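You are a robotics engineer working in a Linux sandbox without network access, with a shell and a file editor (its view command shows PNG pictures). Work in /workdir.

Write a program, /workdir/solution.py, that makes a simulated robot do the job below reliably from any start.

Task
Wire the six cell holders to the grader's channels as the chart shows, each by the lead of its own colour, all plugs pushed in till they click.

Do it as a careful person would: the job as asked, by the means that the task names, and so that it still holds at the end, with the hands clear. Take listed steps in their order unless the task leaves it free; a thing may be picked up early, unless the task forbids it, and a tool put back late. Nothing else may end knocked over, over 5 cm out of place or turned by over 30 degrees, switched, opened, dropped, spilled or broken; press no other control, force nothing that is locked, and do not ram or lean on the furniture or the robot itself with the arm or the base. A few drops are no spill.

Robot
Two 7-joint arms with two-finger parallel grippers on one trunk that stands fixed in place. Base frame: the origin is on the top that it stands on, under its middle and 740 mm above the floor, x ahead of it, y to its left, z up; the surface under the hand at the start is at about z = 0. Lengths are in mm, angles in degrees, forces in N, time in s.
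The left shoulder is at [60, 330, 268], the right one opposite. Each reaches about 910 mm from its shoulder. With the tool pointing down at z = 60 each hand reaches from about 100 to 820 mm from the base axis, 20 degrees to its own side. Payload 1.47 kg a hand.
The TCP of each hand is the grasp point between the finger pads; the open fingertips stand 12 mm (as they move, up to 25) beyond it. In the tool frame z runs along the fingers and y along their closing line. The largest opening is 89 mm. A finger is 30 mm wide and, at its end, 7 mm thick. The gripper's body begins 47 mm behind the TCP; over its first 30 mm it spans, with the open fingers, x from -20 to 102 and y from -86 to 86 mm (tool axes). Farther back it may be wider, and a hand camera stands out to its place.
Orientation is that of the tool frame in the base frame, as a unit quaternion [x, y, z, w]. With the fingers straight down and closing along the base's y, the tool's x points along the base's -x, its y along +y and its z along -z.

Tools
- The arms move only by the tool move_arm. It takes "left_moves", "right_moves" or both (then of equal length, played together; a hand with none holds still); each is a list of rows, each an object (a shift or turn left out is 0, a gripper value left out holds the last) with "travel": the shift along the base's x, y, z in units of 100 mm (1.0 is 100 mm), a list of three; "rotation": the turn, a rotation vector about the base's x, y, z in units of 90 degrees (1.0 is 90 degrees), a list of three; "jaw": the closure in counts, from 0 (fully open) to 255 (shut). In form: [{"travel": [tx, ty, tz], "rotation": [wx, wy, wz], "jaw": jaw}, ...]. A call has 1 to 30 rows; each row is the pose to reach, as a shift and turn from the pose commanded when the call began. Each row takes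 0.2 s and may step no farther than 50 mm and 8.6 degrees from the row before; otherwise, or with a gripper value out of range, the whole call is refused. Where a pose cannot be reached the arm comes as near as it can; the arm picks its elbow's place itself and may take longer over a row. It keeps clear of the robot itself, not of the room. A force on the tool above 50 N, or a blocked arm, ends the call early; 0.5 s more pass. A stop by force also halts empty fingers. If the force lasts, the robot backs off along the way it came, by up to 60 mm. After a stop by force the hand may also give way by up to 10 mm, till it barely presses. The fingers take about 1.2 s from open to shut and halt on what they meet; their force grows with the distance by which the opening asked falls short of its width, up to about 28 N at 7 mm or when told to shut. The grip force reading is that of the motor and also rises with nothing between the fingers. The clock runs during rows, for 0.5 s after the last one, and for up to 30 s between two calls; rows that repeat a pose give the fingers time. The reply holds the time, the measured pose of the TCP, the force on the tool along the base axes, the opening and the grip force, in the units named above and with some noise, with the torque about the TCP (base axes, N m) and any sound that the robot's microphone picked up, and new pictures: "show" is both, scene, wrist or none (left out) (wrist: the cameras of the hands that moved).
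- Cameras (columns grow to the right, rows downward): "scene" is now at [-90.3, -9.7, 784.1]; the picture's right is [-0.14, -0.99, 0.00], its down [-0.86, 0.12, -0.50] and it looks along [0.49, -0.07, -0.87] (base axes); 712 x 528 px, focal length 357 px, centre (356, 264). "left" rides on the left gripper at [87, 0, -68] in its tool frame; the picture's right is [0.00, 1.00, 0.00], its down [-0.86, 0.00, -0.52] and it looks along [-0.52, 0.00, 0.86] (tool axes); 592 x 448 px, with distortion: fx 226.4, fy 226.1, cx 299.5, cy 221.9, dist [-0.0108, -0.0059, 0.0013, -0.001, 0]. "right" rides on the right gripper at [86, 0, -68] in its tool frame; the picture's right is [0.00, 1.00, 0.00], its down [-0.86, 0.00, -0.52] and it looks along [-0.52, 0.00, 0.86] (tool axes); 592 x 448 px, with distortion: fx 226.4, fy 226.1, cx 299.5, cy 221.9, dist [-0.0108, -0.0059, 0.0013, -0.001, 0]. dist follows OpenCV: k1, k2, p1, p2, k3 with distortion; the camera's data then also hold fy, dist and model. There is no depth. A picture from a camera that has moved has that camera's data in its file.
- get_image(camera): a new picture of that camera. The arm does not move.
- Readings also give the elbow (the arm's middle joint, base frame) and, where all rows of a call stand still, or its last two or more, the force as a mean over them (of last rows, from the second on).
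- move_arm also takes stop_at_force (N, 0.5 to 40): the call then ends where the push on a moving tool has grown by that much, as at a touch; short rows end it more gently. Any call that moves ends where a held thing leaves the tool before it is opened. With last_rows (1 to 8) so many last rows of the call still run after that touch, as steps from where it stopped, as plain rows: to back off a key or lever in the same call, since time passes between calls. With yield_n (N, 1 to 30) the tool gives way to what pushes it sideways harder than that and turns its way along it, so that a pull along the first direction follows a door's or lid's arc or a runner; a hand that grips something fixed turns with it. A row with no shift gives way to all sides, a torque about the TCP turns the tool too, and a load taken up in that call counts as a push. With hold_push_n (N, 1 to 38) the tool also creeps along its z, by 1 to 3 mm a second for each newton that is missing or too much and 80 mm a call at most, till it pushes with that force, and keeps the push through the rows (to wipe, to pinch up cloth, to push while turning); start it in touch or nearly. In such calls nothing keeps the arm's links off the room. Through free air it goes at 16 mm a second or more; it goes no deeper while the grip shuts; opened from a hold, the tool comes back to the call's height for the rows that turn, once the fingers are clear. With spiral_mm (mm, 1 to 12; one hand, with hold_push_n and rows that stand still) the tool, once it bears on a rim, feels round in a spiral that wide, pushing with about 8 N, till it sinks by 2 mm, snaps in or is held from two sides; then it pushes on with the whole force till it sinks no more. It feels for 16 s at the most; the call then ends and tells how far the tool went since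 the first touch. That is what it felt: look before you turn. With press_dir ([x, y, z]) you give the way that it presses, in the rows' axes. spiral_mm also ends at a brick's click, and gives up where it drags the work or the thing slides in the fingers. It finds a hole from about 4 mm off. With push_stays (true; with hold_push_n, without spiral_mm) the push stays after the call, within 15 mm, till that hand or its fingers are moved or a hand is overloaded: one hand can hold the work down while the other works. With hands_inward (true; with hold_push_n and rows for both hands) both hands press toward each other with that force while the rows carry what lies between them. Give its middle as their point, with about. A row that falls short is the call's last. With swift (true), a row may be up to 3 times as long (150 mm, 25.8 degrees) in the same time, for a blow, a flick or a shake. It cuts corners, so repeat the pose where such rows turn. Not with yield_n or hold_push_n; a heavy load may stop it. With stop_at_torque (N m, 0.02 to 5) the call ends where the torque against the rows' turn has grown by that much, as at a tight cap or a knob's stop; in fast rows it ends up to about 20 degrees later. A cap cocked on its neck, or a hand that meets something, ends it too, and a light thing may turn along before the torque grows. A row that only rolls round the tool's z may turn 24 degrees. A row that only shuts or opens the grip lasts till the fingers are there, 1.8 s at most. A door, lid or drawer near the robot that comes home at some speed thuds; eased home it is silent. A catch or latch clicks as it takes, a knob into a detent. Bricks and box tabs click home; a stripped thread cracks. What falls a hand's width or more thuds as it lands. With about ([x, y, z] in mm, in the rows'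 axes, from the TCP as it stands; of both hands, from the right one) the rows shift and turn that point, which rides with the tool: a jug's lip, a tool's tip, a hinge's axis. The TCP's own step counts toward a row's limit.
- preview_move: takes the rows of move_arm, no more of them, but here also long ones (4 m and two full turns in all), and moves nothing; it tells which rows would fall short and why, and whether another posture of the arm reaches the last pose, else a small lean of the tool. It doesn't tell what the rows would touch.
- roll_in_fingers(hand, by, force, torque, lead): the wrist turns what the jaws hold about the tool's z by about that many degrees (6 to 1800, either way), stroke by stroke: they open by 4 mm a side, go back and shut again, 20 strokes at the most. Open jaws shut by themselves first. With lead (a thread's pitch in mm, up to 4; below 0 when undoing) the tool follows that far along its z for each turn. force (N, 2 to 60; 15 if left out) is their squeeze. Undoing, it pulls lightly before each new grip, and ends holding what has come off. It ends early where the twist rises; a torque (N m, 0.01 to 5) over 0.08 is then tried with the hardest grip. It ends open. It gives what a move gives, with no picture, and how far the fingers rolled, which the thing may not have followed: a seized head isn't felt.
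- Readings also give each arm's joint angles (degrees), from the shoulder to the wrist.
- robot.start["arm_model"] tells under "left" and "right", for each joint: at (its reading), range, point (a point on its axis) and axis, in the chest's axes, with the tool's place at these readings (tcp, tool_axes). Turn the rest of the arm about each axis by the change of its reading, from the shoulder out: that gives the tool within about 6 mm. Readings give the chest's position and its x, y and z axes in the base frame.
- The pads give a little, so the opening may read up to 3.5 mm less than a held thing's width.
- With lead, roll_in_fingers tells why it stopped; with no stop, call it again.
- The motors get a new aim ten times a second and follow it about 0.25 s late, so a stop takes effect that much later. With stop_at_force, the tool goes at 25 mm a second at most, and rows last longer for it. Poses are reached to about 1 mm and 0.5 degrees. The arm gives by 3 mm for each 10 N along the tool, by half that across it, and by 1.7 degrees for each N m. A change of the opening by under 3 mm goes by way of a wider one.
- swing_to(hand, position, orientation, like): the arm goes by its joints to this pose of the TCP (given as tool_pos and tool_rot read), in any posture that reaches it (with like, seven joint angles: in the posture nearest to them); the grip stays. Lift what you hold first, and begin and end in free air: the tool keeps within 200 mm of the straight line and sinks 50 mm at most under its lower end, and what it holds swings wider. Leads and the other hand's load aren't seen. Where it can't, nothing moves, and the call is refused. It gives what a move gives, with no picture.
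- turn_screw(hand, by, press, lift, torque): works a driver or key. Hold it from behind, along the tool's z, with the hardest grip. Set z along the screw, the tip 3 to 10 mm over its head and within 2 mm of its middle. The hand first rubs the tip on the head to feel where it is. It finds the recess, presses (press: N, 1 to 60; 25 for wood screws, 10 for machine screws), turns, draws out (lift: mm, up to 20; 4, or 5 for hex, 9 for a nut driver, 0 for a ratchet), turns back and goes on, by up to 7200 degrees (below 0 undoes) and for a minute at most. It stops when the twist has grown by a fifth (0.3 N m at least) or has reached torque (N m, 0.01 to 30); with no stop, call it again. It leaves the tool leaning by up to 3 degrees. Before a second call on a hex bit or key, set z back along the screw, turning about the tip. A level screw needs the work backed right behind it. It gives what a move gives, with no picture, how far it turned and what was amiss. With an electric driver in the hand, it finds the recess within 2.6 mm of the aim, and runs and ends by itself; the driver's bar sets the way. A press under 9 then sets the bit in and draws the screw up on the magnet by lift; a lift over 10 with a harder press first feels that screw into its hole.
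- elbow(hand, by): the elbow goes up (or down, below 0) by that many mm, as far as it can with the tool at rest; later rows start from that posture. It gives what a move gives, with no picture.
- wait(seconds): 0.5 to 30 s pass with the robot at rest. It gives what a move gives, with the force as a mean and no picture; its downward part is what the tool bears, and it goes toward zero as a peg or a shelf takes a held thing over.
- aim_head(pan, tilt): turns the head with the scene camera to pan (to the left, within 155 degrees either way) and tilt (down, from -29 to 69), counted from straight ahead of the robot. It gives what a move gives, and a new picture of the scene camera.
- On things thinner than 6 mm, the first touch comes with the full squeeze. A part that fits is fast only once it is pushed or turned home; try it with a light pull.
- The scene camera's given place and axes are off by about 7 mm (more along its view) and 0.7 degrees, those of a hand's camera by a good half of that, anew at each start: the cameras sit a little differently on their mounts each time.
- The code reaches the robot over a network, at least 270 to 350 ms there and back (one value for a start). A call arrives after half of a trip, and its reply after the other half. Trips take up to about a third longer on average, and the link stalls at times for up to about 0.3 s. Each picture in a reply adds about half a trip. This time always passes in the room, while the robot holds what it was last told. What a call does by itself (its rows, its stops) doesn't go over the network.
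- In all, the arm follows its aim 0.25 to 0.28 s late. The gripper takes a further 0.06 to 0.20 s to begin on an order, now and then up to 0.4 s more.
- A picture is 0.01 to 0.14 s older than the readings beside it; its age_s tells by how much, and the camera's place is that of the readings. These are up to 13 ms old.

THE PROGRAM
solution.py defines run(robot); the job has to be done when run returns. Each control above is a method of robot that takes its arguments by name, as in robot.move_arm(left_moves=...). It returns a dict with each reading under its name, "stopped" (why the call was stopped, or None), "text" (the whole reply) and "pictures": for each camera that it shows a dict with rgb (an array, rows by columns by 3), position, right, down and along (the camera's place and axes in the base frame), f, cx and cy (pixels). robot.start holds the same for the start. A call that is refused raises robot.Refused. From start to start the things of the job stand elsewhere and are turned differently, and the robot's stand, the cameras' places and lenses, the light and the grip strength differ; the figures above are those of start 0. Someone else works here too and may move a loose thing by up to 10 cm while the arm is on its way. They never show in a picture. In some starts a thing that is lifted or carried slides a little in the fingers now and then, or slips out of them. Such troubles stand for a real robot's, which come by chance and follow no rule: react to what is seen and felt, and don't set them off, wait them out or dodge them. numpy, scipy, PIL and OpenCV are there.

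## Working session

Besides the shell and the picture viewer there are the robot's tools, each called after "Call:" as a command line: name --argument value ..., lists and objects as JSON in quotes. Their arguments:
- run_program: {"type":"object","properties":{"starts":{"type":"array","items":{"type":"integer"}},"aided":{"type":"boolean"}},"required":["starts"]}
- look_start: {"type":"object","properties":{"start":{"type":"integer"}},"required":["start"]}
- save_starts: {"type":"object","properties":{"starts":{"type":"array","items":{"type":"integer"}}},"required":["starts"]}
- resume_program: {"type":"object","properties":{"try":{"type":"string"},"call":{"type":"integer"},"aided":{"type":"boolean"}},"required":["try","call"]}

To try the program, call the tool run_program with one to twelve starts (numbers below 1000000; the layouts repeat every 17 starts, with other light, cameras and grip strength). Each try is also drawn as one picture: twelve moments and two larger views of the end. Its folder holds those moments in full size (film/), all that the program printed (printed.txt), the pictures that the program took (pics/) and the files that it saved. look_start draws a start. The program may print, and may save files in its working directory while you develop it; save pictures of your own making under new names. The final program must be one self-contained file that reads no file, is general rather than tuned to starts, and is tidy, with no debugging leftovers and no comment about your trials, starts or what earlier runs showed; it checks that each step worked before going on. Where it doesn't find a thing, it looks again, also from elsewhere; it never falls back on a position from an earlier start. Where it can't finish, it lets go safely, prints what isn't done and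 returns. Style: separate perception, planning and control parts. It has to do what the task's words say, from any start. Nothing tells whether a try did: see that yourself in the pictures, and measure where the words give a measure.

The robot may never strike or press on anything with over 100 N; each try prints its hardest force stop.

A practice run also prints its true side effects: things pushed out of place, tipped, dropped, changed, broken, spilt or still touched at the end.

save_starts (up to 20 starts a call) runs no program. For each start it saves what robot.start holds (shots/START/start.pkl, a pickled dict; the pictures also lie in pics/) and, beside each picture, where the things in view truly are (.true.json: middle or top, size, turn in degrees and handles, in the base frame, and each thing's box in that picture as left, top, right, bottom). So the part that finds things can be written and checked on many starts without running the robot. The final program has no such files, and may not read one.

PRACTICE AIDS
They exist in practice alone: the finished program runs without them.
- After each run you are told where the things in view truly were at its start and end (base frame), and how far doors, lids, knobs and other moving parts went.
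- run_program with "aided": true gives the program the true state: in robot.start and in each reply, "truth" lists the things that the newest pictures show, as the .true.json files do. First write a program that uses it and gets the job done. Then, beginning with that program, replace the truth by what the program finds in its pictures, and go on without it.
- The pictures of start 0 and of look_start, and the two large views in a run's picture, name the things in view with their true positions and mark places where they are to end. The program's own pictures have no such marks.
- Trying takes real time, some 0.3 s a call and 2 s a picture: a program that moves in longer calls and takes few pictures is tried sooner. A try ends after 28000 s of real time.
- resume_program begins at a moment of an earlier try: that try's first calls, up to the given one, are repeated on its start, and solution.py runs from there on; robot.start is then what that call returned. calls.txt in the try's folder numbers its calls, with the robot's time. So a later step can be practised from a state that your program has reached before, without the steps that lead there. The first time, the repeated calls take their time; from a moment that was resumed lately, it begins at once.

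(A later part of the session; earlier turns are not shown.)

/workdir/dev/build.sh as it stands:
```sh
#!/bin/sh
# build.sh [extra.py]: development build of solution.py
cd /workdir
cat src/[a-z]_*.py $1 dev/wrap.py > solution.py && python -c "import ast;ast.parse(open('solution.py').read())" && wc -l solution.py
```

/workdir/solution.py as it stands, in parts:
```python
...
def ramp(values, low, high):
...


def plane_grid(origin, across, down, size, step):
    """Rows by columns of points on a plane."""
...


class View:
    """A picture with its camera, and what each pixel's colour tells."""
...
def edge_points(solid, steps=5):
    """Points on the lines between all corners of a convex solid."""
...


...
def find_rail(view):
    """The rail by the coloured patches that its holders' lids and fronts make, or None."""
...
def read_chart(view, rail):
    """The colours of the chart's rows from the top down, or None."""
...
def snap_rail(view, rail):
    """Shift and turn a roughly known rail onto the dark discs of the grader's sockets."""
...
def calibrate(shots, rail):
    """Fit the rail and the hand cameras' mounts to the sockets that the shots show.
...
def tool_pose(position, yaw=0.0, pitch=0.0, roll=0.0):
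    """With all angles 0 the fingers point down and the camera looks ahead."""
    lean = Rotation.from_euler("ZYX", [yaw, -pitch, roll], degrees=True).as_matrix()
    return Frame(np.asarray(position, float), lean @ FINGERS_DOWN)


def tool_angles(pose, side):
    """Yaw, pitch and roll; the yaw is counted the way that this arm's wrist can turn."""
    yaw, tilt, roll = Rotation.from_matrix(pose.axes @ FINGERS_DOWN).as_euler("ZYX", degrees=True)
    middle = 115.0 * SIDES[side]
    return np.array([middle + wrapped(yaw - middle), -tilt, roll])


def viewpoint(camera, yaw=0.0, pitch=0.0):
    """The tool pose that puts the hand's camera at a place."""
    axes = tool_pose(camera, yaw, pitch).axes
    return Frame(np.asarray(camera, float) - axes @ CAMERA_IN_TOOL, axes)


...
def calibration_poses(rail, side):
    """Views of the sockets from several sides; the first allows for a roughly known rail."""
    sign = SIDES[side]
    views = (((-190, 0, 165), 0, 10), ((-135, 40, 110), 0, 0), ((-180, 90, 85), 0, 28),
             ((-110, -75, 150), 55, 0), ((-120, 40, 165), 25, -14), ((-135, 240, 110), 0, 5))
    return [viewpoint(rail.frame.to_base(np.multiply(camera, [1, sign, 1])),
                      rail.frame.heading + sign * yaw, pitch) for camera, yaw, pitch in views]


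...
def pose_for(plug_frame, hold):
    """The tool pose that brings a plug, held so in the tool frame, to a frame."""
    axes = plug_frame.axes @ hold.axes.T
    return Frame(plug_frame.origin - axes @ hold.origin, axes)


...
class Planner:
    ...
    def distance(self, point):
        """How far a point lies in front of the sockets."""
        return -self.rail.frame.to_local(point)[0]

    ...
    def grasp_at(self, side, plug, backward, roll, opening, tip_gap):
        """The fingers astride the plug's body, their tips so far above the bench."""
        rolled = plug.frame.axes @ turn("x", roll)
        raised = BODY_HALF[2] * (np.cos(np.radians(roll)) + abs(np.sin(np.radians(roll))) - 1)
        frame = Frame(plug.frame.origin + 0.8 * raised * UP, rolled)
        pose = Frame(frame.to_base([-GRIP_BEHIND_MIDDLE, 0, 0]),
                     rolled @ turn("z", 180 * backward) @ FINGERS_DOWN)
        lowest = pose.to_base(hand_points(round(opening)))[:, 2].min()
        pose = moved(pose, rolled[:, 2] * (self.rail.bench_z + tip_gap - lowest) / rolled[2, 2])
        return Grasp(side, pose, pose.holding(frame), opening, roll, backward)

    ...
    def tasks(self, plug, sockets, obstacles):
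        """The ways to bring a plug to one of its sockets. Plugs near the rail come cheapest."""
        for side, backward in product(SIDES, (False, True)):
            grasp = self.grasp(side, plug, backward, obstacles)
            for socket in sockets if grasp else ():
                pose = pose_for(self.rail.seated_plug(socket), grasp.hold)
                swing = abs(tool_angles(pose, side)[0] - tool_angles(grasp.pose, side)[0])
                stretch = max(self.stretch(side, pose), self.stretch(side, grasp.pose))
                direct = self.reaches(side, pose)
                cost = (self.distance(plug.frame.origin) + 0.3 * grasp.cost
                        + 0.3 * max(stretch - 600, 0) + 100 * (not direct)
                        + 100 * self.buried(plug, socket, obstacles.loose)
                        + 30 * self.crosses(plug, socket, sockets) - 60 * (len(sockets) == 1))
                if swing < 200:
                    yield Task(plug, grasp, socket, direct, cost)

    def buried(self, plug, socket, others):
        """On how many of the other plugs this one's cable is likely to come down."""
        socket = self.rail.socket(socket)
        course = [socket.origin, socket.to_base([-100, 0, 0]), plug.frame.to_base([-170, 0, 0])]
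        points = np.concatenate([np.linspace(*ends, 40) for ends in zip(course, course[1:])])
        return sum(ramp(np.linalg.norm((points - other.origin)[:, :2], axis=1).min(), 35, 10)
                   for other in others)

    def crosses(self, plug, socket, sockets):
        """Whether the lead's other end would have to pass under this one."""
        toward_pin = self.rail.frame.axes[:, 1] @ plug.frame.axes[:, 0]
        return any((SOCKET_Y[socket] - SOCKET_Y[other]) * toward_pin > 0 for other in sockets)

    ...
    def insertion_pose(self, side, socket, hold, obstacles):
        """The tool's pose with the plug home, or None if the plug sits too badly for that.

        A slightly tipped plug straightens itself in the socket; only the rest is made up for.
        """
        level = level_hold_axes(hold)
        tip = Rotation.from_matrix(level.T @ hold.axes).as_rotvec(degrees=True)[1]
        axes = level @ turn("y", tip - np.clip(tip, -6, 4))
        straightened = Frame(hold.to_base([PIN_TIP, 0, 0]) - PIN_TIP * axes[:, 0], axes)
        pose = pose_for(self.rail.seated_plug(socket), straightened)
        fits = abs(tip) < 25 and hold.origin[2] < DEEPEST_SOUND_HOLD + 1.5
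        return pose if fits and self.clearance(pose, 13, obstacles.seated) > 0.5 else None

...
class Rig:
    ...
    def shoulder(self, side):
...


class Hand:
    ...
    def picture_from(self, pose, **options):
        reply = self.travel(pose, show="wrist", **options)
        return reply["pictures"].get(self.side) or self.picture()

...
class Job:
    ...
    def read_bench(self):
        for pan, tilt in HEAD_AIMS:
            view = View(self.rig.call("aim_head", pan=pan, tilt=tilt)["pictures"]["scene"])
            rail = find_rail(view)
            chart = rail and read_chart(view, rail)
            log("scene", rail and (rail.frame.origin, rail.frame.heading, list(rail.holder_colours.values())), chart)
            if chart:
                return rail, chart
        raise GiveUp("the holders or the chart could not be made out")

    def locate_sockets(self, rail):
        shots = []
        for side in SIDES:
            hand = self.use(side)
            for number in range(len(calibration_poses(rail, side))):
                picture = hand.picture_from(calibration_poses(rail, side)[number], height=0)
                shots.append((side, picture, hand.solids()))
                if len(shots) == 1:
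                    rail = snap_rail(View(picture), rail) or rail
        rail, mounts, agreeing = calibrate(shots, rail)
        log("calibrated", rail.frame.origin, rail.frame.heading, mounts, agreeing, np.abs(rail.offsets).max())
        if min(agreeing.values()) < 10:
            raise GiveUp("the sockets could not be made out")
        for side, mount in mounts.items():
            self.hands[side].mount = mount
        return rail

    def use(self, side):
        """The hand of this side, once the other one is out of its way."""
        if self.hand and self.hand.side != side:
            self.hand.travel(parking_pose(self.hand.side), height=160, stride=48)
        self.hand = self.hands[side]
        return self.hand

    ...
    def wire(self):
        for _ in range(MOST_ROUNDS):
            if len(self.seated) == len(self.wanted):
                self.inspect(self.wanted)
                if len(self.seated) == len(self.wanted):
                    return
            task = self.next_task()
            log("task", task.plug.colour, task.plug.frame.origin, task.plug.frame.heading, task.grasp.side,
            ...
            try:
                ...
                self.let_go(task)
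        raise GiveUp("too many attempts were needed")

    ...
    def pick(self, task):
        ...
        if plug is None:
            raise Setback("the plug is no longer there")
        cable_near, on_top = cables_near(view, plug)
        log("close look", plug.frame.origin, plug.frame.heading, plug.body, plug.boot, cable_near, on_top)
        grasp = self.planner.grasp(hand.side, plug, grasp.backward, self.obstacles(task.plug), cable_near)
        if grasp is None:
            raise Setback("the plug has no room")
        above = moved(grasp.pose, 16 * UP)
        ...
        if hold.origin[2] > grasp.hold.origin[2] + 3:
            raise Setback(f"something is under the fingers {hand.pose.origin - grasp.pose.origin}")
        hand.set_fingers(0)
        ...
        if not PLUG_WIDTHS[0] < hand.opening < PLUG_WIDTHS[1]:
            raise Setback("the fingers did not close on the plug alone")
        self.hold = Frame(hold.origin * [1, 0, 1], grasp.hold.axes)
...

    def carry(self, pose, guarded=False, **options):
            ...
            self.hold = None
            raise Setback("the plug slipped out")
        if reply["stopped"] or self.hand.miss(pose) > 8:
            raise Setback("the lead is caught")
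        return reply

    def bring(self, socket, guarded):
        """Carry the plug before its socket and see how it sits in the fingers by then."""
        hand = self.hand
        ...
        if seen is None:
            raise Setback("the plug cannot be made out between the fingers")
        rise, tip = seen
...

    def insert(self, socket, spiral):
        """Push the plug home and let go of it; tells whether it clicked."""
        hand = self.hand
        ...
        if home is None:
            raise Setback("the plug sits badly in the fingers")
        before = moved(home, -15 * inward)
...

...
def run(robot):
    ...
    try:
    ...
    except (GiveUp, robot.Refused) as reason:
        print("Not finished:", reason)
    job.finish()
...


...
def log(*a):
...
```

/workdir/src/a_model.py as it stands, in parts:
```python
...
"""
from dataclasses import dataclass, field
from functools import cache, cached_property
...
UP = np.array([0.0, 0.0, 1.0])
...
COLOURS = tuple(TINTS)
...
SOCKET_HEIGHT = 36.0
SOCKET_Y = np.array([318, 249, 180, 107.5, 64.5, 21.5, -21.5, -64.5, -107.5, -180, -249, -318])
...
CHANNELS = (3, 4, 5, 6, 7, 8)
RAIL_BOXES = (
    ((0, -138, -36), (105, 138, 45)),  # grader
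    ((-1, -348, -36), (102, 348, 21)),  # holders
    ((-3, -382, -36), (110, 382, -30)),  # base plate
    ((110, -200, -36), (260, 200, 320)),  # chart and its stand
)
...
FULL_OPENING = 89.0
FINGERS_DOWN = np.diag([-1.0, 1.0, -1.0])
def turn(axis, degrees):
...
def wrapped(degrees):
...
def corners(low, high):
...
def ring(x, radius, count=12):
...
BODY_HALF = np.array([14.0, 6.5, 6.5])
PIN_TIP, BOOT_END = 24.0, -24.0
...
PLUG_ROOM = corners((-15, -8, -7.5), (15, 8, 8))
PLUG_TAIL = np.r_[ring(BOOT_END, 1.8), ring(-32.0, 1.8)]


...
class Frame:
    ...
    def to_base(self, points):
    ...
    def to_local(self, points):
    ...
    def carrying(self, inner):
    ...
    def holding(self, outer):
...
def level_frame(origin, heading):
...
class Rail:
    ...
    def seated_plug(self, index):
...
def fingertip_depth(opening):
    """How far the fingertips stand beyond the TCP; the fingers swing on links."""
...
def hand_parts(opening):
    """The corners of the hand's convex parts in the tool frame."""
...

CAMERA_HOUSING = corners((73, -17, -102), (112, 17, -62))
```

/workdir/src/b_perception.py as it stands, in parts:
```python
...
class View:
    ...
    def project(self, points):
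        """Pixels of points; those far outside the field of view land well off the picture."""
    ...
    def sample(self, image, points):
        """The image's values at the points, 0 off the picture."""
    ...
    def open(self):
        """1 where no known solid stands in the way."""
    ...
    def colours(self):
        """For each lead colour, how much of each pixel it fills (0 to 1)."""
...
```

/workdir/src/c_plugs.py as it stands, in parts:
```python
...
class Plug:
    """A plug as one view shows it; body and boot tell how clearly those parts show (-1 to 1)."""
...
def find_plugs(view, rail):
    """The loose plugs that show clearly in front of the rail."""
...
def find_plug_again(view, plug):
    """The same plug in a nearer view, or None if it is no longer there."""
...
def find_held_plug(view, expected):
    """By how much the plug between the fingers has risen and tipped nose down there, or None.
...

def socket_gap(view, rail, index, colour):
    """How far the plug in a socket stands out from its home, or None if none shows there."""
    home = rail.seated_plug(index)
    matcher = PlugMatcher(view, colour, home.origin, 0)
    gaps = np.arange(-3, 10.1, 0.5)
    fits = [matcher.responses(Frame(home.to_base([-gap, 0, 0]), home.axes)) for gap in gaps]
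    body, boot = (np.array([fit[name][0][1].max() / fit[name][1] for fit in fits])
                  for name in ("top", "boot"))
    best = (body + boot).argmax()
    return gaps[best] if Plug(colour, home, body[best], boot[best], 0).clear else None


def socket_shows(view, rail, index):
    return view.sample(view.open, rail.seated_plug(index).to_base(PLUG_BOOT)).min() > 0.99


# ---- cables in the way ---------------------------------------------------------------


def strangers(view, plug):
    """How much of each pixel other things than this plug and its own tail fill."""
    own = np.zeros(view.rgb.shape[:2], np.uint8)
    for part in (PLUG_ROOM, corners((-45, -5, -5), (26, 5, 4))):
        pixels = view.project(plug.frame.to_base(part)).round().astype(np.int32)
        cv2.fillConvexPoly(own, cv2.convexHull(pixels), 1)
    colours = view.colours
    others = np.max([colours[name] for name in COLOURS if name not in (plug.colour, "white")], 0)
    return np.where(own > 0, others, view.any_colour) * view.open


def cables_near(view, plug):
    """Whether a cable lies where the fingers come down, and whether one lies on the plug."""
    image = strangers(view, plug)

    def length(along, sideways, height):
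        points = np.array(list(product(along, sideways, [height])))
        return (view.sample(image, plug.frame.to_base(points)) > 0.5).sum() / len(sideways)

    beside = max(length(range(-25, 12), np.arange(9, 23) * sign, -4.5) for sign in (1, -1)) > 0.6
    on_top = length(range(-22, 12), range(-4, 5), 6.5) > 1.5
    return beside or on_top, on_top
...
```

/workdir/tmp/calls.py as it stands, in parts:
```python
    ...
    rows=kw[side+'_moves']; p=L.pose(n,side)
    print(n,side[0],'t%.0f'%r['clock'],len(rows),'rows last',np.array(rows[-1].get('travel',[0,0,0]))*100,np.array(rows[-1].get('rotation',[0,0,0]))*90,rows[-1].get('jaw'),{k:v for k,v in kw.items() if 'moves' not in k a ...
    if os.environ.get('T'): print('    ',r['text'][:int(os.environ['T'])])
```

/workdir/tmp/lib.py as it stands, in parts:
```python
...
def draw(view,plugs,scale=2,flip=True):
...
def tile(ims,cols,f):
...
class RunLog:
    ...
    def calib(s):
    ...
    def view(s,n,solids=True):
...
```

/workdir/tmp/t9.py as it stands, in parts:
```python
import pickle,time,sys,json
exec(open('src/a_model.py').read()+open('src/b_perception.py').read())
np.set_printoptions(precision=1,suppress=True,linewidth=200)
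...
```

```bash
cd /workdir && cp -r src tmp/src_v2 && cat > tmp/new1.py <<'EOF'
TRACE_STEP = 4.0
CABLE_RADIUS = 1.8

def seen_at(view, points, height):
    """Where points appear to be if they are taken to lie at this height."""
    rays = points - view.frame.origin
    return view.frame.origin + rays * (height - view.frame.origin[2]) / rays[..., 2:]


def trace_cable(view, colour, plug_frame, height, length):
    """Points along a plug's cable from its boot on, a step apart, taken to lie at one height."""
    own = view.colours[colour] * view.open
    gain = own + 0.3 * np.maximum(view.any_colour - own, 1 - view.open) - 0.35
    boot, start = seen_at(view, plug_frame.to_base([[BOOT_END + 4, 0, 0], [BOOT_END, 0, 0]]), height)
    paths = start[None, None]
    headings, scores = np.array([np.arctan2(*(start - boot)[1::-1])]), np.zeros(1)
    bends = np.radians([0, 5, -5, 12, -12, 24, -24])
    best = (0.0, paths[0])
    for _ in range(int(length / TRACE_STEP)):
        parents = np.repeat(np.arange(len(paths)), len(bends))
        headings = np.add.outer(headings, bends).ravel()
        steps = TRACE_STEP * np.c_[np.cos(headings), np.sin(headings), 0 * headings]
        ends = paths[parents, -1] + steps
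        scores = (np.add.outer(scores, -1.2 * bends ** 2).ravel()
                  + view.sample(gain, [ends, ends - steps / 2]).mean(0))
        order = np.argsort(-scores)
        cells = np.c_[ends[:, :2] / 1.5, headings / 0.15].round()[order]
        kept = order[np.sort(np.unique(cells, axis=0, return_index=True)[1])[:250]]
        paths = np.concatenate([paths[parents[kept]], ends[kept, None]], 1)
        headings, scores = headings[kept], scores[kept]
        if scores[0] > best[0]:
            best = (scores[0], paths[0])
    return best[1]
EOF
cat > tmp/t22.py <<'EOF'
exec(open('/workdir/tmp/lib.py').read()); exec(open('/workdir/tmp/new1.py').read())
ims=[]
for a in sys.argv[1:]:
    r,n=a.split(':'); L=RunLog('runs/'+r); L.calib(); side,v=L.view(int(n))
    plugs=find_plugs(v,L.rail); im=draw(v,plugs,2,flip=False); t=time.time()
    for p in plugs:
        tr=trace_cable(v,p.colour,p.frame,L.rail.bench_z+2,280)
        for q in (v.project(tr)+.5)*2-.5: cv2.circle(im,tuple(int(round(x)) for x in q),1,(0,0,0),-1)
    print(a,len(plugs),time.time()-t)
    ims.append(im[::-1,::-1][330:,130:1054])
tile(ims,2,'tmp/a.png')
EOF
python tmp/t22.py 011_start0:144 011_start0:177 011_start1:129 011_start2:115 011_start3:184 011_start2:128
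```

```text
011_start0:144 4 0.3501424789428711
011_start0:177 4 0.3574106693267822
011_start1:129 4 0.3566603660583496
011_start2:115 7 0.6099011898040771
011_start3:184 4 0.3479139804840088
011_start2:128 6 0.5337200164794922
```

View /workdir/tmp/a.png

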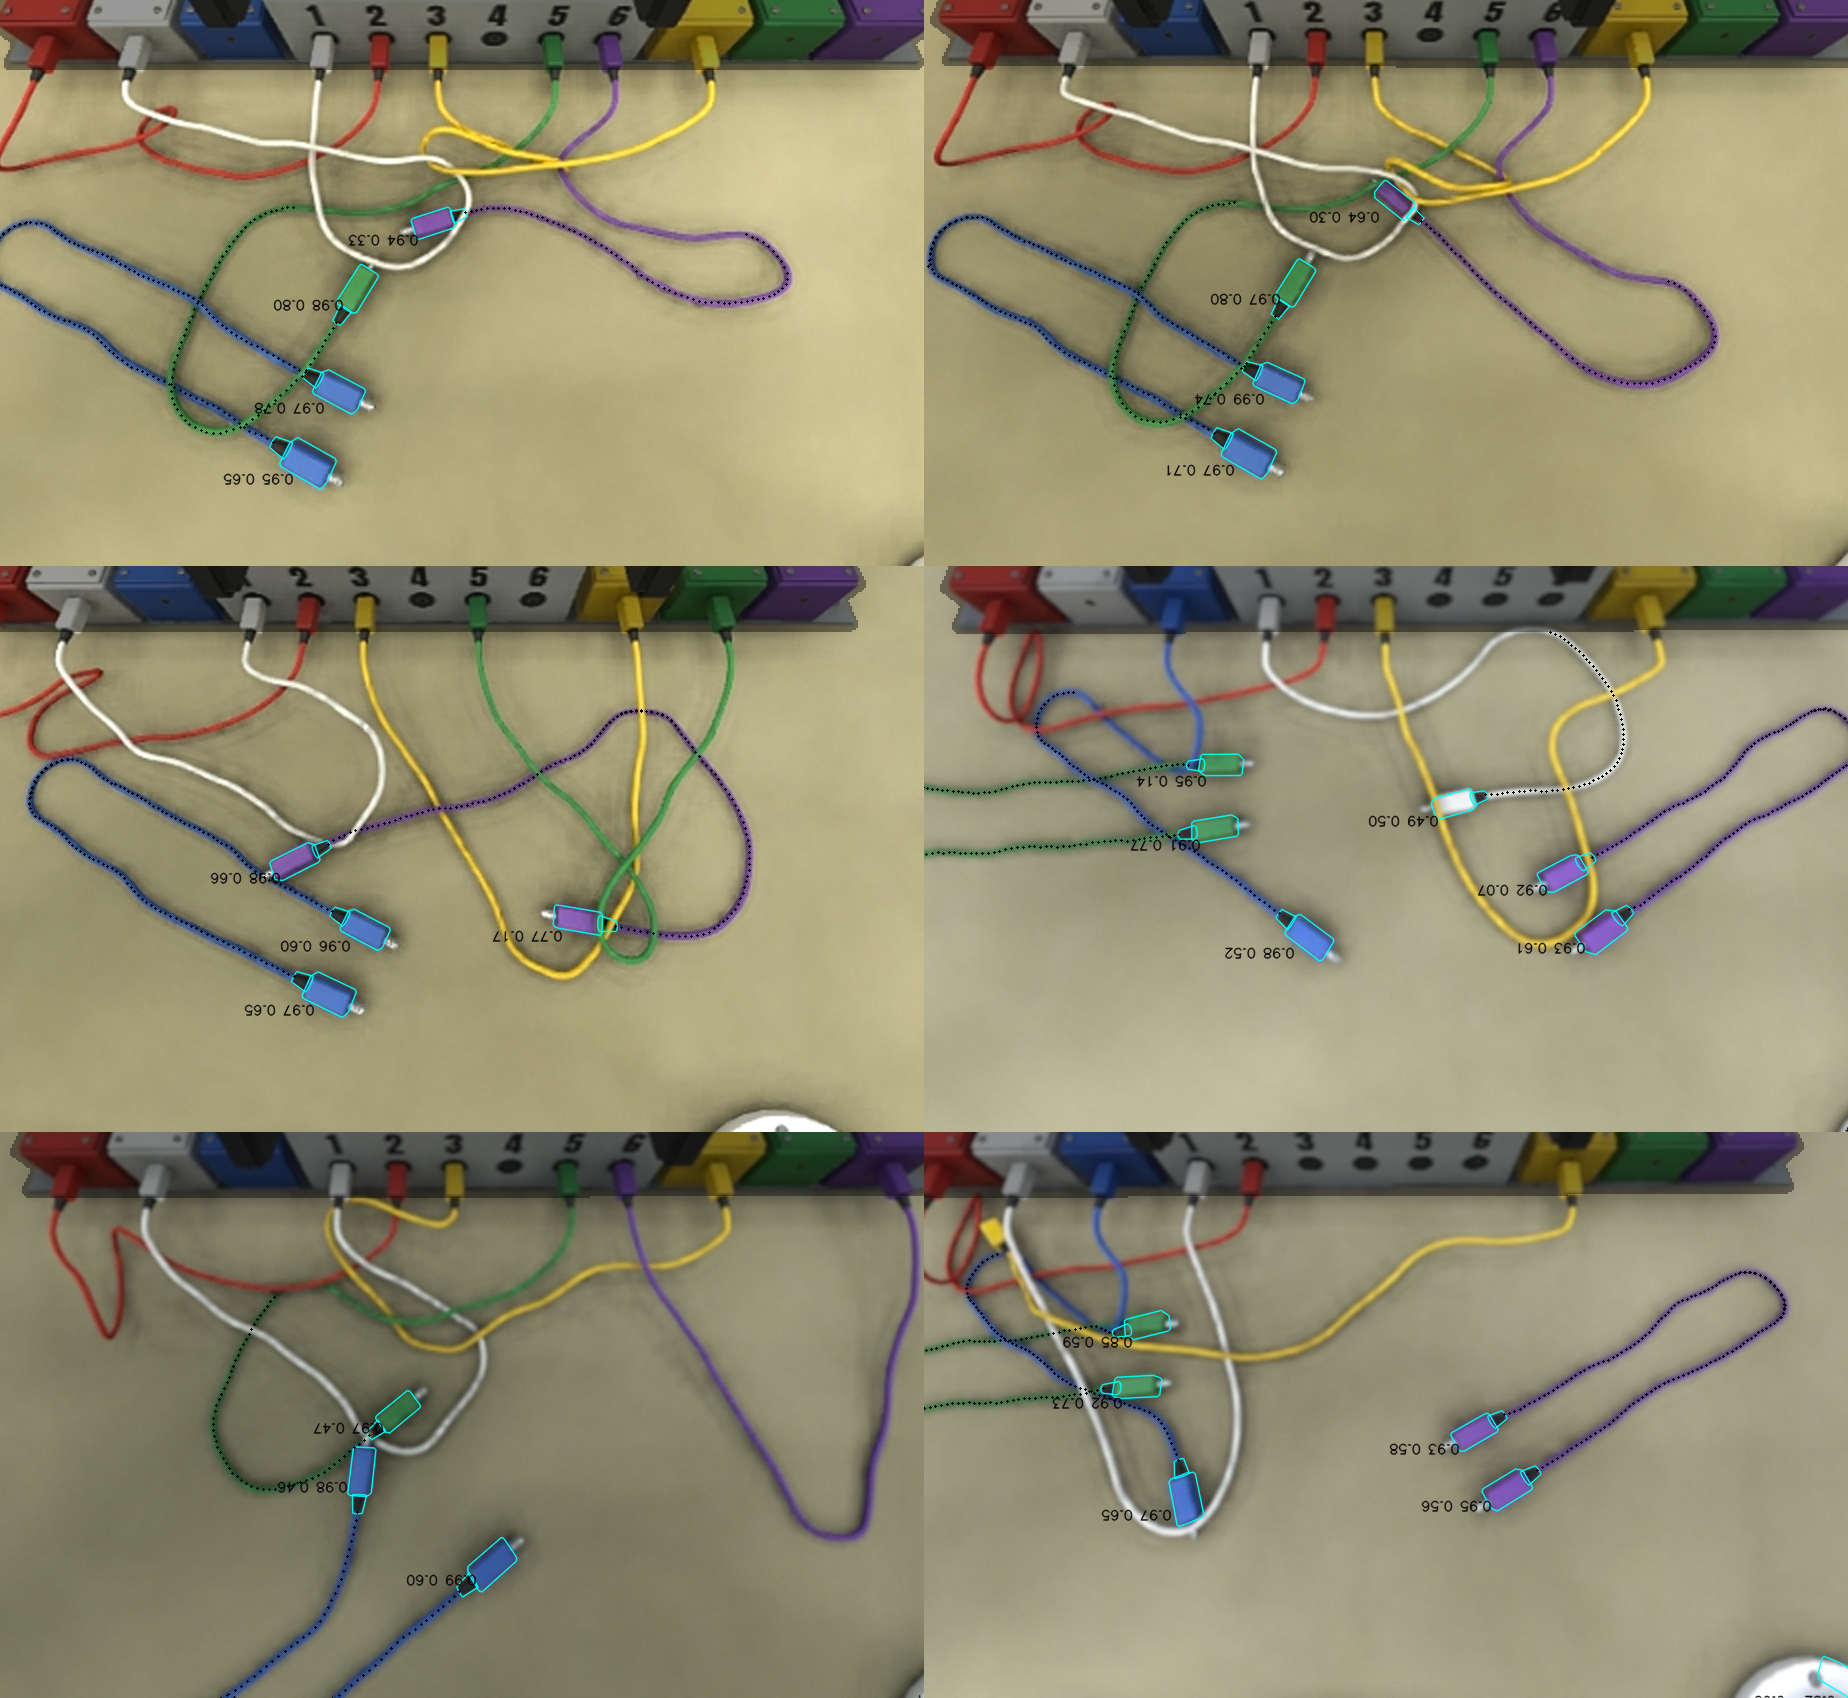

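```bash
cd /workdir && python - <<'EOF'
s=open('src/a_model.py').read()
s=s.replace('''PLUG_TAIL = np.r_[ring(BOOT_END, 1.8), ring(-32.0, 1.8)]
''','''CABLE_RADIUS, CABLE_LENGTH = 1.8, 440.0
PLUG_TAIL = np.r_[ring(BOOT_END, CABLE_RADIUS), ring(-32.0, CABLE_RADIUS)]
''')
s=s.replace('''CAMERA_HOUSING = corners((73, -17, -102), (112, 17, -62))
''','''CAMERA_HOUSING = corners((73, -17, -102), (112, 17, -62))
ARM_FOOT = ((-68, -68, -280), (68, 68, 60))  # about its shoulder
''')
open('src/a_model.py','w').write(s)

s=open('src/c_plugs.py').read()
i=s.index('def socket_gap(')
s=s[:i]+'''def socket_gap(view, rail, index, colour):
    """How far the plug in a socket stands out from its home, or None if none shows there.

    It is told by the two ends of the black boot, seen from straight above.
    """
    home = rail.seated_plug(index)
    gaps, sways = np.arange(-3, 10.1, 0.25), np.arange(-4, 4.1, 0.5)
    shifts = np.array([[[-gap, sway, 0] for sway in sways] for gap in gaps])[:, :, None]

    def shade(image, x, z):
        points = np.array([[x, y, z] for y in (-0.8, 0, 0.8)])
        return view.sample(image, home.to_base(shifts + points)).mean(2)

    score = sum(np.sqrt((shade(view.brightness, x + way, z) - shade(view.brightness, x - way, z)).clip(0))
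                for x, z, way in ((-BODY_HALF[0], 5.0, 1.3), (BOOT_END, 2.0, -1.3)))
    best = np.unravel_index(score.argmax(), score.shape)
    body = np.mean([shade(view.colours[colour], x, 6.5)[best] for x in range(-10, 11, 2)])
    boot = np.mean([shade(view.dark, x, 4.0)[best] for x in (-21, -19, -17)])
    log("gap", int(index), gaps[best[0]], sways[best[1]], body, boot, score.max())
    return gaps[best[0]] if min(body, boot) > 0.5 else None


# ---- cables --------------------------------------------------------------------------

TRACE_STEP = 4.0


@dataclass
class Spot:
    """A piece of cable; its x points along the cable to the plug, which is so far away."""

    colour: str
    frame: Frame
    along: float
    clutter: float


def seen_at(view, points, height):
    """Where points appear to be if they are taken to lie at this height."""
    rays = points - view.frame.origin
    return view.frame.origin + rays * (height - view.frame.origin[2]) / rays[..., 2:]


def trace_cable(view, colour, plug_frame, bench_z, length):
    """Points along a plug's cable from its boot on, a step apart, taken to lie on the bench."""
    own = view.colours[colour] * view.open
    gain = own + 0.3 * np.maximum(view.any_colour - own, 1 - view.open) - 0.35
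    boot, start = seen_at(view, plug_frame.to_base([[BOOT_END + 4, 0, 0], [BOOT_END, 0, 0]]),
                          bench_z + CABLE_RADIUS)
    paths, headings = start[None, None], np.arctan2(*(start - boot)[1::-1])[None]
    scores = peaks = np.zeros(1)
    bends = np.radians([0, 5, -5, 12, -12, 24, -24])
    best = (0.0, paths[0])
    for _ in range(int(length / TRACE_STEP)):
        parents = np.repeat(np.arange(len(paths)), len(bends))
        headings = np.add.outer(headings, bends).ravel()
        steps = TRACE_STEP * np.c_[np.cos(headings), np.sin(headings), 0 * headings]
        ends = paths[parents, -1] + steps
        scores = (np.add.outer(scores, -1.2 * bends ** 2).ravel()
                  + view.sample(gain, [ends, ends - steps / 2]).mean(0))
        peaks = np.maximum(peaks[parents], scores)
        order = np.argsort(-scores)
        order = order[scores[order] > peaks[order] - 2.0]
        if not len(order):
            break
        cells = np.c_[ends[:, :2] / 1.5, headings / 0.15].round()[order]
        kept = order[np.sort(np.unique(cells, axis=0, return_index=True)[1])[:250]]
        paths = np.concatenate([paths[parents[kept]], ends[kept, None]], 1)
        headings, scores, peaks = headings[kept], scores[kept], peaks[kept]
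        if scores[0] > best[0]:
            best = (scores[0], paths[0])
    return best[1]


def other_colours(view, *colours):
    return np.max([view.colours[name] for name in COLOURS if name not in colours], 0) * view.open


def share_filled(view, image, frame, along, sideways, height=0.0):
    """For each distance along a frame, the share of the points across it that the image fills."""
    points = np.array([[[x, y, height] for y in sideways] for x in along])
    return (view.sample(image, frame.to_base(points)) > 0.5).mean(1)


def cable_spots(view, colour, trace):
    """The pieces of a traced cable, with how much else lies where the fingers would come down."""
    foreign = other_colours(view, colour)
    for i in range(9, len(trace) - 3, 2):
        way = trace[i - 3] - trace[i + 3]
        frame = level_frame(trace[i], np.degrees(np.arctan2(way[1], way[0])))
        clutter = sum(share_filled(view, image, frame, range(-21, 22), sideways).mean()
                      for image, sideways in ((foreign, range(-20, 21)), (1 - view.open, [-9, 9]),
                                              (view.colours[colour], np.r_[-20:-7, 8:21])))
        yield Spot(colour, frame, i * TRACE_STEP - BOOT_END, clutter)


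def find_cable_again(view, spot):
    """The frame of the same piece of cable in a nearer view, or None."""
    piece = np.array(list(product(range(-12, 13, 2), (-1.3, 0, 1.3), [0])))
    own = view.colours[spot.colour] * view.open
    frames = [spot.frame.carrying(level_frame([0, offset, 0], twist))
              for offset, twist in product(np.arange(-16, 16.1, 0.5), range(-30, 31, 6))]
    fills = view.sample(own, [frame.to_base(piece) for frame in frames]).mean(1)
    offsets = np.linalg.norm([frame.origin - spot.frame.origin for frame in frames], axis=1)
    best = (fills - 0.01 * offsets).argmax()
    log("cable again", fills[best], offsets[best], frames[best].heading - spot.frame.heading)
    return frames[best] if fills[best] > 0.6 else None


def cable_beside(view, plug):
    """Whether a cable lies where the fingers come down beside a plug."""
    own = np.zeros(view.rgb.shape[:2], np.uint8)
    for part in (PLUG_ROOM, corners((-45, -5, -5), (26, 5, 4))):
        pixels = view.project(plug.frame.to_base(part)).round().astype(np.int32)
        cv2.fillConvexPoly(own, cv2.convexHull(pixels), 1)
    image = view.any_colour * view.open * (1 - own)
    return any(share_filled(view, image, plug.frame, range(-25, 12), np.arange(9, 23) * sign, -4.5)
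               .sum() > 0.6 for sign in (1, -1))


def cable_on_top(view, plug, trace):
    """Whether another lead lies over the plug or its tail, so that it would be lifted along.

    The pin looks white, so beside it a white cable has to show on both sides.
    """
    foreign = other_colours(view, plug.colour)
    coloured = other_colours(view, plug.colour, "white")
    nose = range(14, 35)
    lengths = [share_filled(view, coloured, plug.frame, range(-24, 14), (-2, 0, 2), 5.5).sum(),
               share_filled(view, foreign, plug.frame, range(-24, 6), (-2, 0, 2), 5.5).sum(),
               share_filled(view, coloured, plug.frame, nose, (-1, 0, 1), 2.0).sum(),
               min(share_filled(view, foreign, plug.frame, nose, [y], 2.0).sum() for y in (-6, 6))]
    tail = np.concatenate([np.linspace(*ends, 4, endpoint=False)
                           for ends in zip(trace[:12], np.r_[trace[1:13], trace[-1:]])])
    lengths.append((view.sample(foreign, tail) > 0.5).sum())
    log("on top", plug.colour, np.array(lengths))
    return max(lengths) > 1.5


def crowding(view, colour, origins, heading, tail):
    """How much of the room that a plug, its tail and the fingers need other leads take up."""
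    zone = plane_grid([40, 28, -4], [0, -1, 0], [-1, 0, 0], (56, 40 + tail), 3.0).reshape(-1, 3)
    taken = view.any_colour - 0.7 * view.colours[colour]
    taken = cv2.blur(taken * view.open - 0.1 * view.open, (3, 3))
    return np.array([0.1 + view.sample(taken, level_frame(origin, heading).to_base(zone)).mean()
                     for origin in origins])
'''
open('src/c_plugs.py','w').write(s)
EOF
cat > src/d_planning.py <<'EOF'


# ======================================================================================
# Planning
# ======================================================================================

SIDES = {"left": 1, "right": -1}
CAMERA_IN_TOOL = np.array([87.0, 0.0, -68.0])
WRIST_IN_TOOL = np.array([0.0, 0.0, -240.0])
REACH = (190.0, 700.0)  # of the wrist from the shoulder
WRIST_TURN = (16.0, 318.0)  # of the hand from the line of its arm, outward
CRUISE_HEIGHT = 130.0
CARRY_HEIGHT = 100.0
HOVER = 50.0
ROLLS = (0, 7, -7, 12, -12, 16, -16, 19, -19, 22, -22, 25, -25, 28, -28, 32, -32)
WIDE_OPENING, NARROW_OPENING = 28.0, 20.0
GRIP_BEHIND_MIDDLE = 6.5
STAGING_DISTANCE = 100.0
DEEPEST_HOLD = 27.0  # of the plug's axis beyond the TCP


def tool_pose(position, yaw=0.0, pitch=0.0, roll=0.0):
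    """With all angles 0 the fingers point down and the camera looks ahead."""
    lean = Rotation.from_euler("ZYX", [yaw, -pitch, roll], degrees=True).as_matrix()
    return Frame(np.asarray(position, float), lean @ FINGERS_DOWN)


def viewpoint(camera, yaw=0.0, pitch=0.0):
    """The tool pose that puts the hand's camera at a place."""
    axes = tool_pose(camera, yaw, pitch).axes
    return Frame(np.asarray(camera, float) - axes @ CAMERA_IN_TOOL, axes)


def moved(pose, shift):
    return Frame(pose.origin + shift, pose.axes)


def at_height(pose, height):
    return Frame(np.r_[pose.origin[:2], height], pose.axes)


def parking_pose(side):
    return tool_pose([290, 470 * SIDES[side], 320], 60 * SIDES[side])


def calibration_poses(rail, side):
    """Views of the sockets from several sides; the first allows for a roughly known rail."""
    sign = SIDES[side]
    views = (((-190, 0, 165), 0, 10), ((-135, 40, 110), 0, 0), ((-180, 65, 85), 5, 28),
             ((-110, -75, 150), 55, 0), ((-120, 40, 165), 25, -14), ((-130, 170, 110), 30, 5))
    return [viewpoint(rail.frame.to_base(np.multiply(camera, [1, sign, 1])),
                      rail.frame.heading + sign * yaw, pitch) for camera, yaw, pitch in views]


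def overview_pose(rail, side, y):
    y = SIDES[side] * np.clip(SIDES[side] * y, -150, 240)
    return viewpoint([rail.frame.origin[0] - 205, y, 330], pitch=-7)


def inspection_pose(rail, indices):
    """The camera straight above the boots of these sockets' plugs."""
    camera = rail.frame.to_base([-30, SOCKET_Y[indices].mean(), 145])
    return viewpoint(camera, rail.frame.heading + 180, -12)


def pose_for(plug_frame, hold):
    """The tool pose that brings a plug, held so in the tool frame, to a frame."""
    axes = plug_frame.axes @ hold.axes.T
    return Frame(plug_frame.origin - axes @ hold.origin, axes)


def square_axes(backward):
    """The axes of a plug that lies square in the fingers, in the tool frame."""
    return FINGERS_DOWN @ turn("z", 180 * backward)


def squared(hold):
    return Frame(hold.origin, square_axes(hold.axes[0, 0] > 0))


@cache
def hand_points(opening):
    return np.concatenate([edge_points(part, 7) for part in hand_parts(opening) + [CAMERA_HOUSING]])


@dataclass(frozen=True)
class Arm:
    """Where an arm can hold its hand."""

    side: str
    shoulder: Frame

    def azimuth(self, pose):
        x, y, _ = pose.origin - self.shoulder.origin
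        return np.degrees(np.arctan2(y, x))

    def angles(self, pose):
        """Yaw, pitch and roll; the yaw is counted the way that this arm's wrist can turn."""
        yaw, tilt, roll = Rotation.from_matrix(pose.axes @ FINGERS_DOWN).as_euler("ZYX", degrees=True)
        middle = self.azimuth(pose) + 150.0 * SIDES[self.side]
        return np.array([middle + wrapped(yaw - middle), -tilt, roll])

    def stretch(self, pose):
        return np.linalg.norm(pose.to_base(WRIST_IN_TOOL) - self.shoulder.origin)

    def reaches(self, pose, spare=0.0):
        wrist_turn = SIDES[self.side] * (self.angles(pose)[0] - self.azimuth(pose))
        return (REACH[0] + spare < self.stretch(pose) < REACH[1] - spare
                and WRIST_TURN[0] < wrist_turn < WRIST_TURN[1])


@dataclass
class Grasp:
    arm: Arm
    pose: Frame
    hold: Frame
    opening: float
    cost: float


@dataclass
class Pick:
    """Take a plug to a socket; unless direct, only to where it can be gripped for that."""

    target: Plug
    grasp: Grasp
    socket: int
    direct: bool
    cost: float


@dataclass
class Draw:
    """Take a lead by its cable, draw its end out from where it lies and lay it in the open."""

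    target: Spot
    grasp: Grasp
    cost: float


@dataclass
class Obstacles:
    seated: list
    loose: list


class Planner:
    """Chooses grasps and places that the arms can reach without touching anything else."""

    def __init__(self, rail, arms):
        self.rail, self.arms = rail, arms

    def distance(self, point):
        """How far a point lies in front of the sockets."""
        return -self.rail.frame.to_local(point)[0]

    def clearance(self, pose, opening, plugs):
        """The least distance from the hand to the fixed things and to plugs at these frames."""
        points = pose.to_base(hand_points(round(opening)))
        boxes = [(self.rail.frame, *box) for box in RAIL_BOXES]
        boxes += [(arm.shoulder, *ARM_FOOT) for arm in self.arms]
        boxes += [(frame, (BOOT_END, -6.5, -6.5), (PIN_TIP - 4, 6.5, 6.5)) for frame in plugs
                  if np.linalg.norm(frame.origin - pose.origin) < 110]
        return min(np.linalg.norm(np.maximum(np.maximum(low - local, local - high), 0), axis=1).min()
                   for frame, low, high in boxes for local in [frame.to_local(points)])

    def has_room(self, grasp, obstacles):
        return grasp.arm.reaches(grasp.pose) and all(
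            self.clearance(moved(grasp.pose, rise * UP), grasp.opening,
                           obstacles.seated + obstacles.loose) > 1.5 for rise in (0, 15, 30))

    # ---- plugs ----

    def grasp_at(self, arm, frame, backward, roll, opening, tip_gap):
        """The fingers astride the plug's body, their tips so far above the bench."""
        rolled = frame.axes @ turn("x", roll)
        raised = BODY_HALF[2] * (np.cos(np.radians(roll)) + abs(np.sin(np.radians(roll))) - 1)
        frame = Frame(frame.origin + 0.8 * raised * UP, rolled)
        pose = Frame(frame.to_base([-GRIP_BEHIND_MIDDLE, 0, 0]), rolled @ square_axes(backward).T)
        lowest = pose.to_base(hand_points(round(opening)))[:, 2].min()
        pose = moved(pose, rolled[:, 2] * (self.rail.bench_z + tip_gap - lowest) / rolled[2, 2])
        return Grasp(arm, pose, pose.holding(frame), opening, 0.6 * abs(roll) + 5 * backward)

    def plug_grasp(self, arm, frame, backward, obstacles, beside):
        """The most upright grasp that has room, or None. The tips keep above a cable beside."""
        ways = [(0, WIDE_OPENING)] * (not beside) + [(roll, NARROW_OPENING) for roll in ROLLS]
        for roll, opening in ways:
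            tip_gap = 0.0 if abs(roll) > 10 else 4.4 if beside else 1.8
            grasp = self.grasp_at(arm, frame, backward, roll, opening, tip_gap)
            if not (roll or arm.reaches(grasp.pose)):
                return None
            if self.has_room(grasp, obstacles):
                return grasp
        return None

    def picks(self, plug, sockets, obstacles, beside=False, arms=None):
        """The ways to bring a plug to one of its sockets. Plugs near the rail come cheapest."""
        for arm, backward in product(arms or self.arms, (False, True)):
            grasp = self.plug_grasp(arm, plug.frame, backward, obstacles, beside)
            for socket in sockets if grasp else ():
                pose = pose_for(self.rail.seated_plug(socket), grasp.hold)
                swing = abs(arm.angles(pose)[0] - arm.angles(grasp.pose)[0])
                stretch = max(arm.stretch(pose), arm.stretch(grasp.pose))
                direct = arm.reaches(pose)
                cost = (self.distance(plug.frame.origin) + grasp.cost + 15 * beside
                        + 0.3 * max(stretch - 600, 0) + 100 * (not direct)
                        + 40 * self.buried(plug, socket, obstacles.loose)
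                        + 30 * self.crosses(plug, socket, sockets))
                if swing < 200:
                    yield Pick(plug, grasp, socket, direct, cost)

    def buried(self, plug, socket, others):
        """On how many of the other plugs this one's cable is likely to come down."""
        socket = self.rail.socket(socket)
        course = [socket.origin, socket.to_base([-100, 0, 0]), plug.frame.to_base([-170, 0, 0])]
        points = np.concatenate([np.linspace(*ends, 40) for ends in zip(course, course[1:])])
        return sum(ramp(np.linalg.norm((points - other.origin)[:, :2], axis=1).min(), 35, 10)
                   for other in others)

    def crosses(self, plug, socket, sockets):
        """Whether the lead's other end would have to pass under this one."""
        toward_pin = self.rail.frame.axes[:, 1] @ plug.frame.axes[:, 0]
        return any((SOCKET_Y[socket] - SOCKET_Y[other]) * toward_pin > 0 for other in sockets)

    def staging_frame(self, socket):
        return moved(self.rail.socket(socket), -STAGING_DISTANCE * self.rail.frame.axes[:, 0])

    def insertion_pose(self, socket, hold, obstacles):
        """The tool's pose with the plug home, or None if the plug sits too badly for that.

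        A slightly tipped plug straightens itself in the socket; only the rest is made up for.
        """
        level = squared(hold).axes
        tip = Rotation.from_matrix(level.T @ hold.axes).as_rotvec(degrees=True)[1]
        axes = level @ turn("y", tip - np.clip(tip, -6, 4))
        straightened = Frame(hold.to_base([PIN_TIP, 0, 0]) - PIN_TIP * axes[:, 0], axes)
        pose = pose_for(self.rail.seated_plug(socket), straightened)
        fits = abs(tip) < 25 and hold.origin[2] < DEEPEST_HOLD
        return pose if fits and self.clearance(pose, 13, obstacles.seated) > 0.5 else None

    def pressing_grasp(self, socket):
        """A grasp of the plug that sits in a socket."""
        grasps = []
        for arm, backward in product(self.arms, (False, True)):
            axes = square_axes(backward)
            hold = Frame(axes @ [GRIP_BEHIND_MIDDLE + 1, 0, -20], axes)
            pose = pose_for(self.rail.seated_plug(socket), hold)
            cost = arm.stretch(pose) + 10 * backward + 1000 * (not arm.reaches(pose))
            grasps.append(Grasp(arm, pose, hold, WIDE_OPENING, cost))
        return min(grasps, key=lambda grasp: grasp.cost)

    # ---- cables ----

    def cable_grasp(self, arm, frame, along, backward):
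        """The fingers astride a cable; the hold tells where its plug lies once it is laid out."""
        pose = Frame(np.r_[frame.origin[:2], self.rail.bench_z + fingertip_depth(14)],
                     frame.axes @ square_axes(backward).T)
        plug = Frame(frame.to_base([0.9 * along, 0, BODY_HALF[2] - CABLE_RADIUS]), frame.axes)
        return Grasp(arm, pose, pose.holding(plug), WIDE_OPENING,
                     5 * backward + 0.1 * abs(arm.stretch(pose) - 400))

    def draw(self, spots, along, obstacles):
        """The best way to take a cable at one of the spots, about so far from its plug."""
        draws = [Draw(spot, grasp, grasp.cost + 900 * spot.clutter + 0.4 * abs(spot.along - along))
                 for spot, arm, backward in product(spots, self.arms, (False, True))
                 for grasp in [self.cable_grasp(arm, spot.frame, spot.along, backward)]]
        return next((draw for draw in sorted(draws, key=lambda draw: draw.cost)
                     if self.has_room(draw.grasp, obstacles)), None)

    def resting_pose(self, arm, hold, heading, near, sockets, obstacles, crowding):
        """The tool pose that lays a held plug on a free place of the bench, near a point, from
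        where it can go straight to one of its sockets; None if there is none."""
        origins = self.rail.frame.to_base([
            (-distance, y, BODY_HALF[2] - SOCKET_HEIGHT)
            for distance, y in product(range(80, 301, 12), range(-420, 421, 12))])
        costs = np.linalg.norm((origins - near)[:, :2], axis=1) + 5000 * crowding(origins)
        costs += 3 * np.maximum(self.pull_on(origins, sockets) - 0.7 * CABLE_LENGTH, 0)
        for origin in origins[np.argsort(costs)[:400]]:
            frame = level_frame(origin, heading)
            pose = pose_for(frame, hold)
            if (arm.reaches(pose, spare=30)
                    and self.clearance(pose, WIDE_OPENING, obstacles.seated + obstacles.loose) > 8
                    and any(pick.direct and pick.grasp.opening == WIDE_OPENING for pick in
                            self.picks(Plug("", frame, 1, 1, 1), sockets[0], obstacles))):
                return pose
        return None

    def pull_on(self, points, sockets):
        """The distances from points to the socket in which the lead already sits, else zeros."""
        return sum(np.linalg.norm(points - self.rail.socket(index).origin, axis=1)
                   for index in sockets[1])
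EOF
cat > src/e_control.py <<'EOF'


# ======================================================================================
# Control
# ======================================================================================

SAFE_PULL = 3.5  # well under what draws a plug from its socket


class Rig:
    """The robot, its newest readings and the sounds that have not been dealt with yet."""

    def __init__(self, robot):
        self.robot = robot
        self.readings = dict(robot.start)
        self.sounds = []

    def call(self, control, **arguments):
        reply = getattr(self.robot, control)(**arguments)
        self.readings.update(reply)
        if reply.get("heard"):
            self.sounds.append(str(reply["heard"]))
        return reply

    def heard(self, sound):
        """Whether this sound has come since it was last asked for."""
        others = [text.replace(sound, "") for text in self.sounds]
        came, self.sounds = others != self.sounds, [text for text in others if text]
        return came

    def arm(self, side):
        start = self.robot.start
        chest = Frame(np.array(start["chest position"]), np.array(start["chest axes"]).T)
        return Arm(side, chest.carrying(level_frame(start["arm_model"][side]["point"][0], 0)))


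class Hand:
    """One arm with its gripper and camera. Moves are reckoned from the measured pose."""

    def __init__(self, rig, side):
        self.rig, self.side = rig, side
        self.arm = rig.arm(side)
        self.mount = np.zeros(6)

    def reading(self, name):
        return self.rig.readings[f"{self.side}_{name}"]

    @property
    def pose(self):
        return Frame(np.array(self.reading("tool_pos"), float),
                     Rotation.from_quat(self.reading("tool_rot")).as_matrix())

    @property
    def opening(self):
        return float(self.reading("width"))

    def solids(self):
        return [self.pose.to_base(part) for part in hand_parts(self.opening)]

    def send(self, rows, **options):
        return self.rig.call("move_arm", **{f"{self.side}_moves": rows}, **options)

    def row(self, start, pose, opening):
        twist = Rotation.from_matrix(pose.axes @ start.axes.T).as_rotvec(degrees=True)
        row = {"travel": ((pose.origin - start.origin) / 100).tolist(),
               "rotation": (twist / 90).tolist()}
        if opening is not None:
            row["jaw"] = jaw_counts(opening)
        return row

    def steps(self, poses, stride):
        """Poses along straight lines through the given ones, each within a row of the last."""
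        states = [np.r_[pose.origin, self.arm.angles(pose)] for pose in (self.pose, *poses)]
        for start, end in zip(states, states[1:]):
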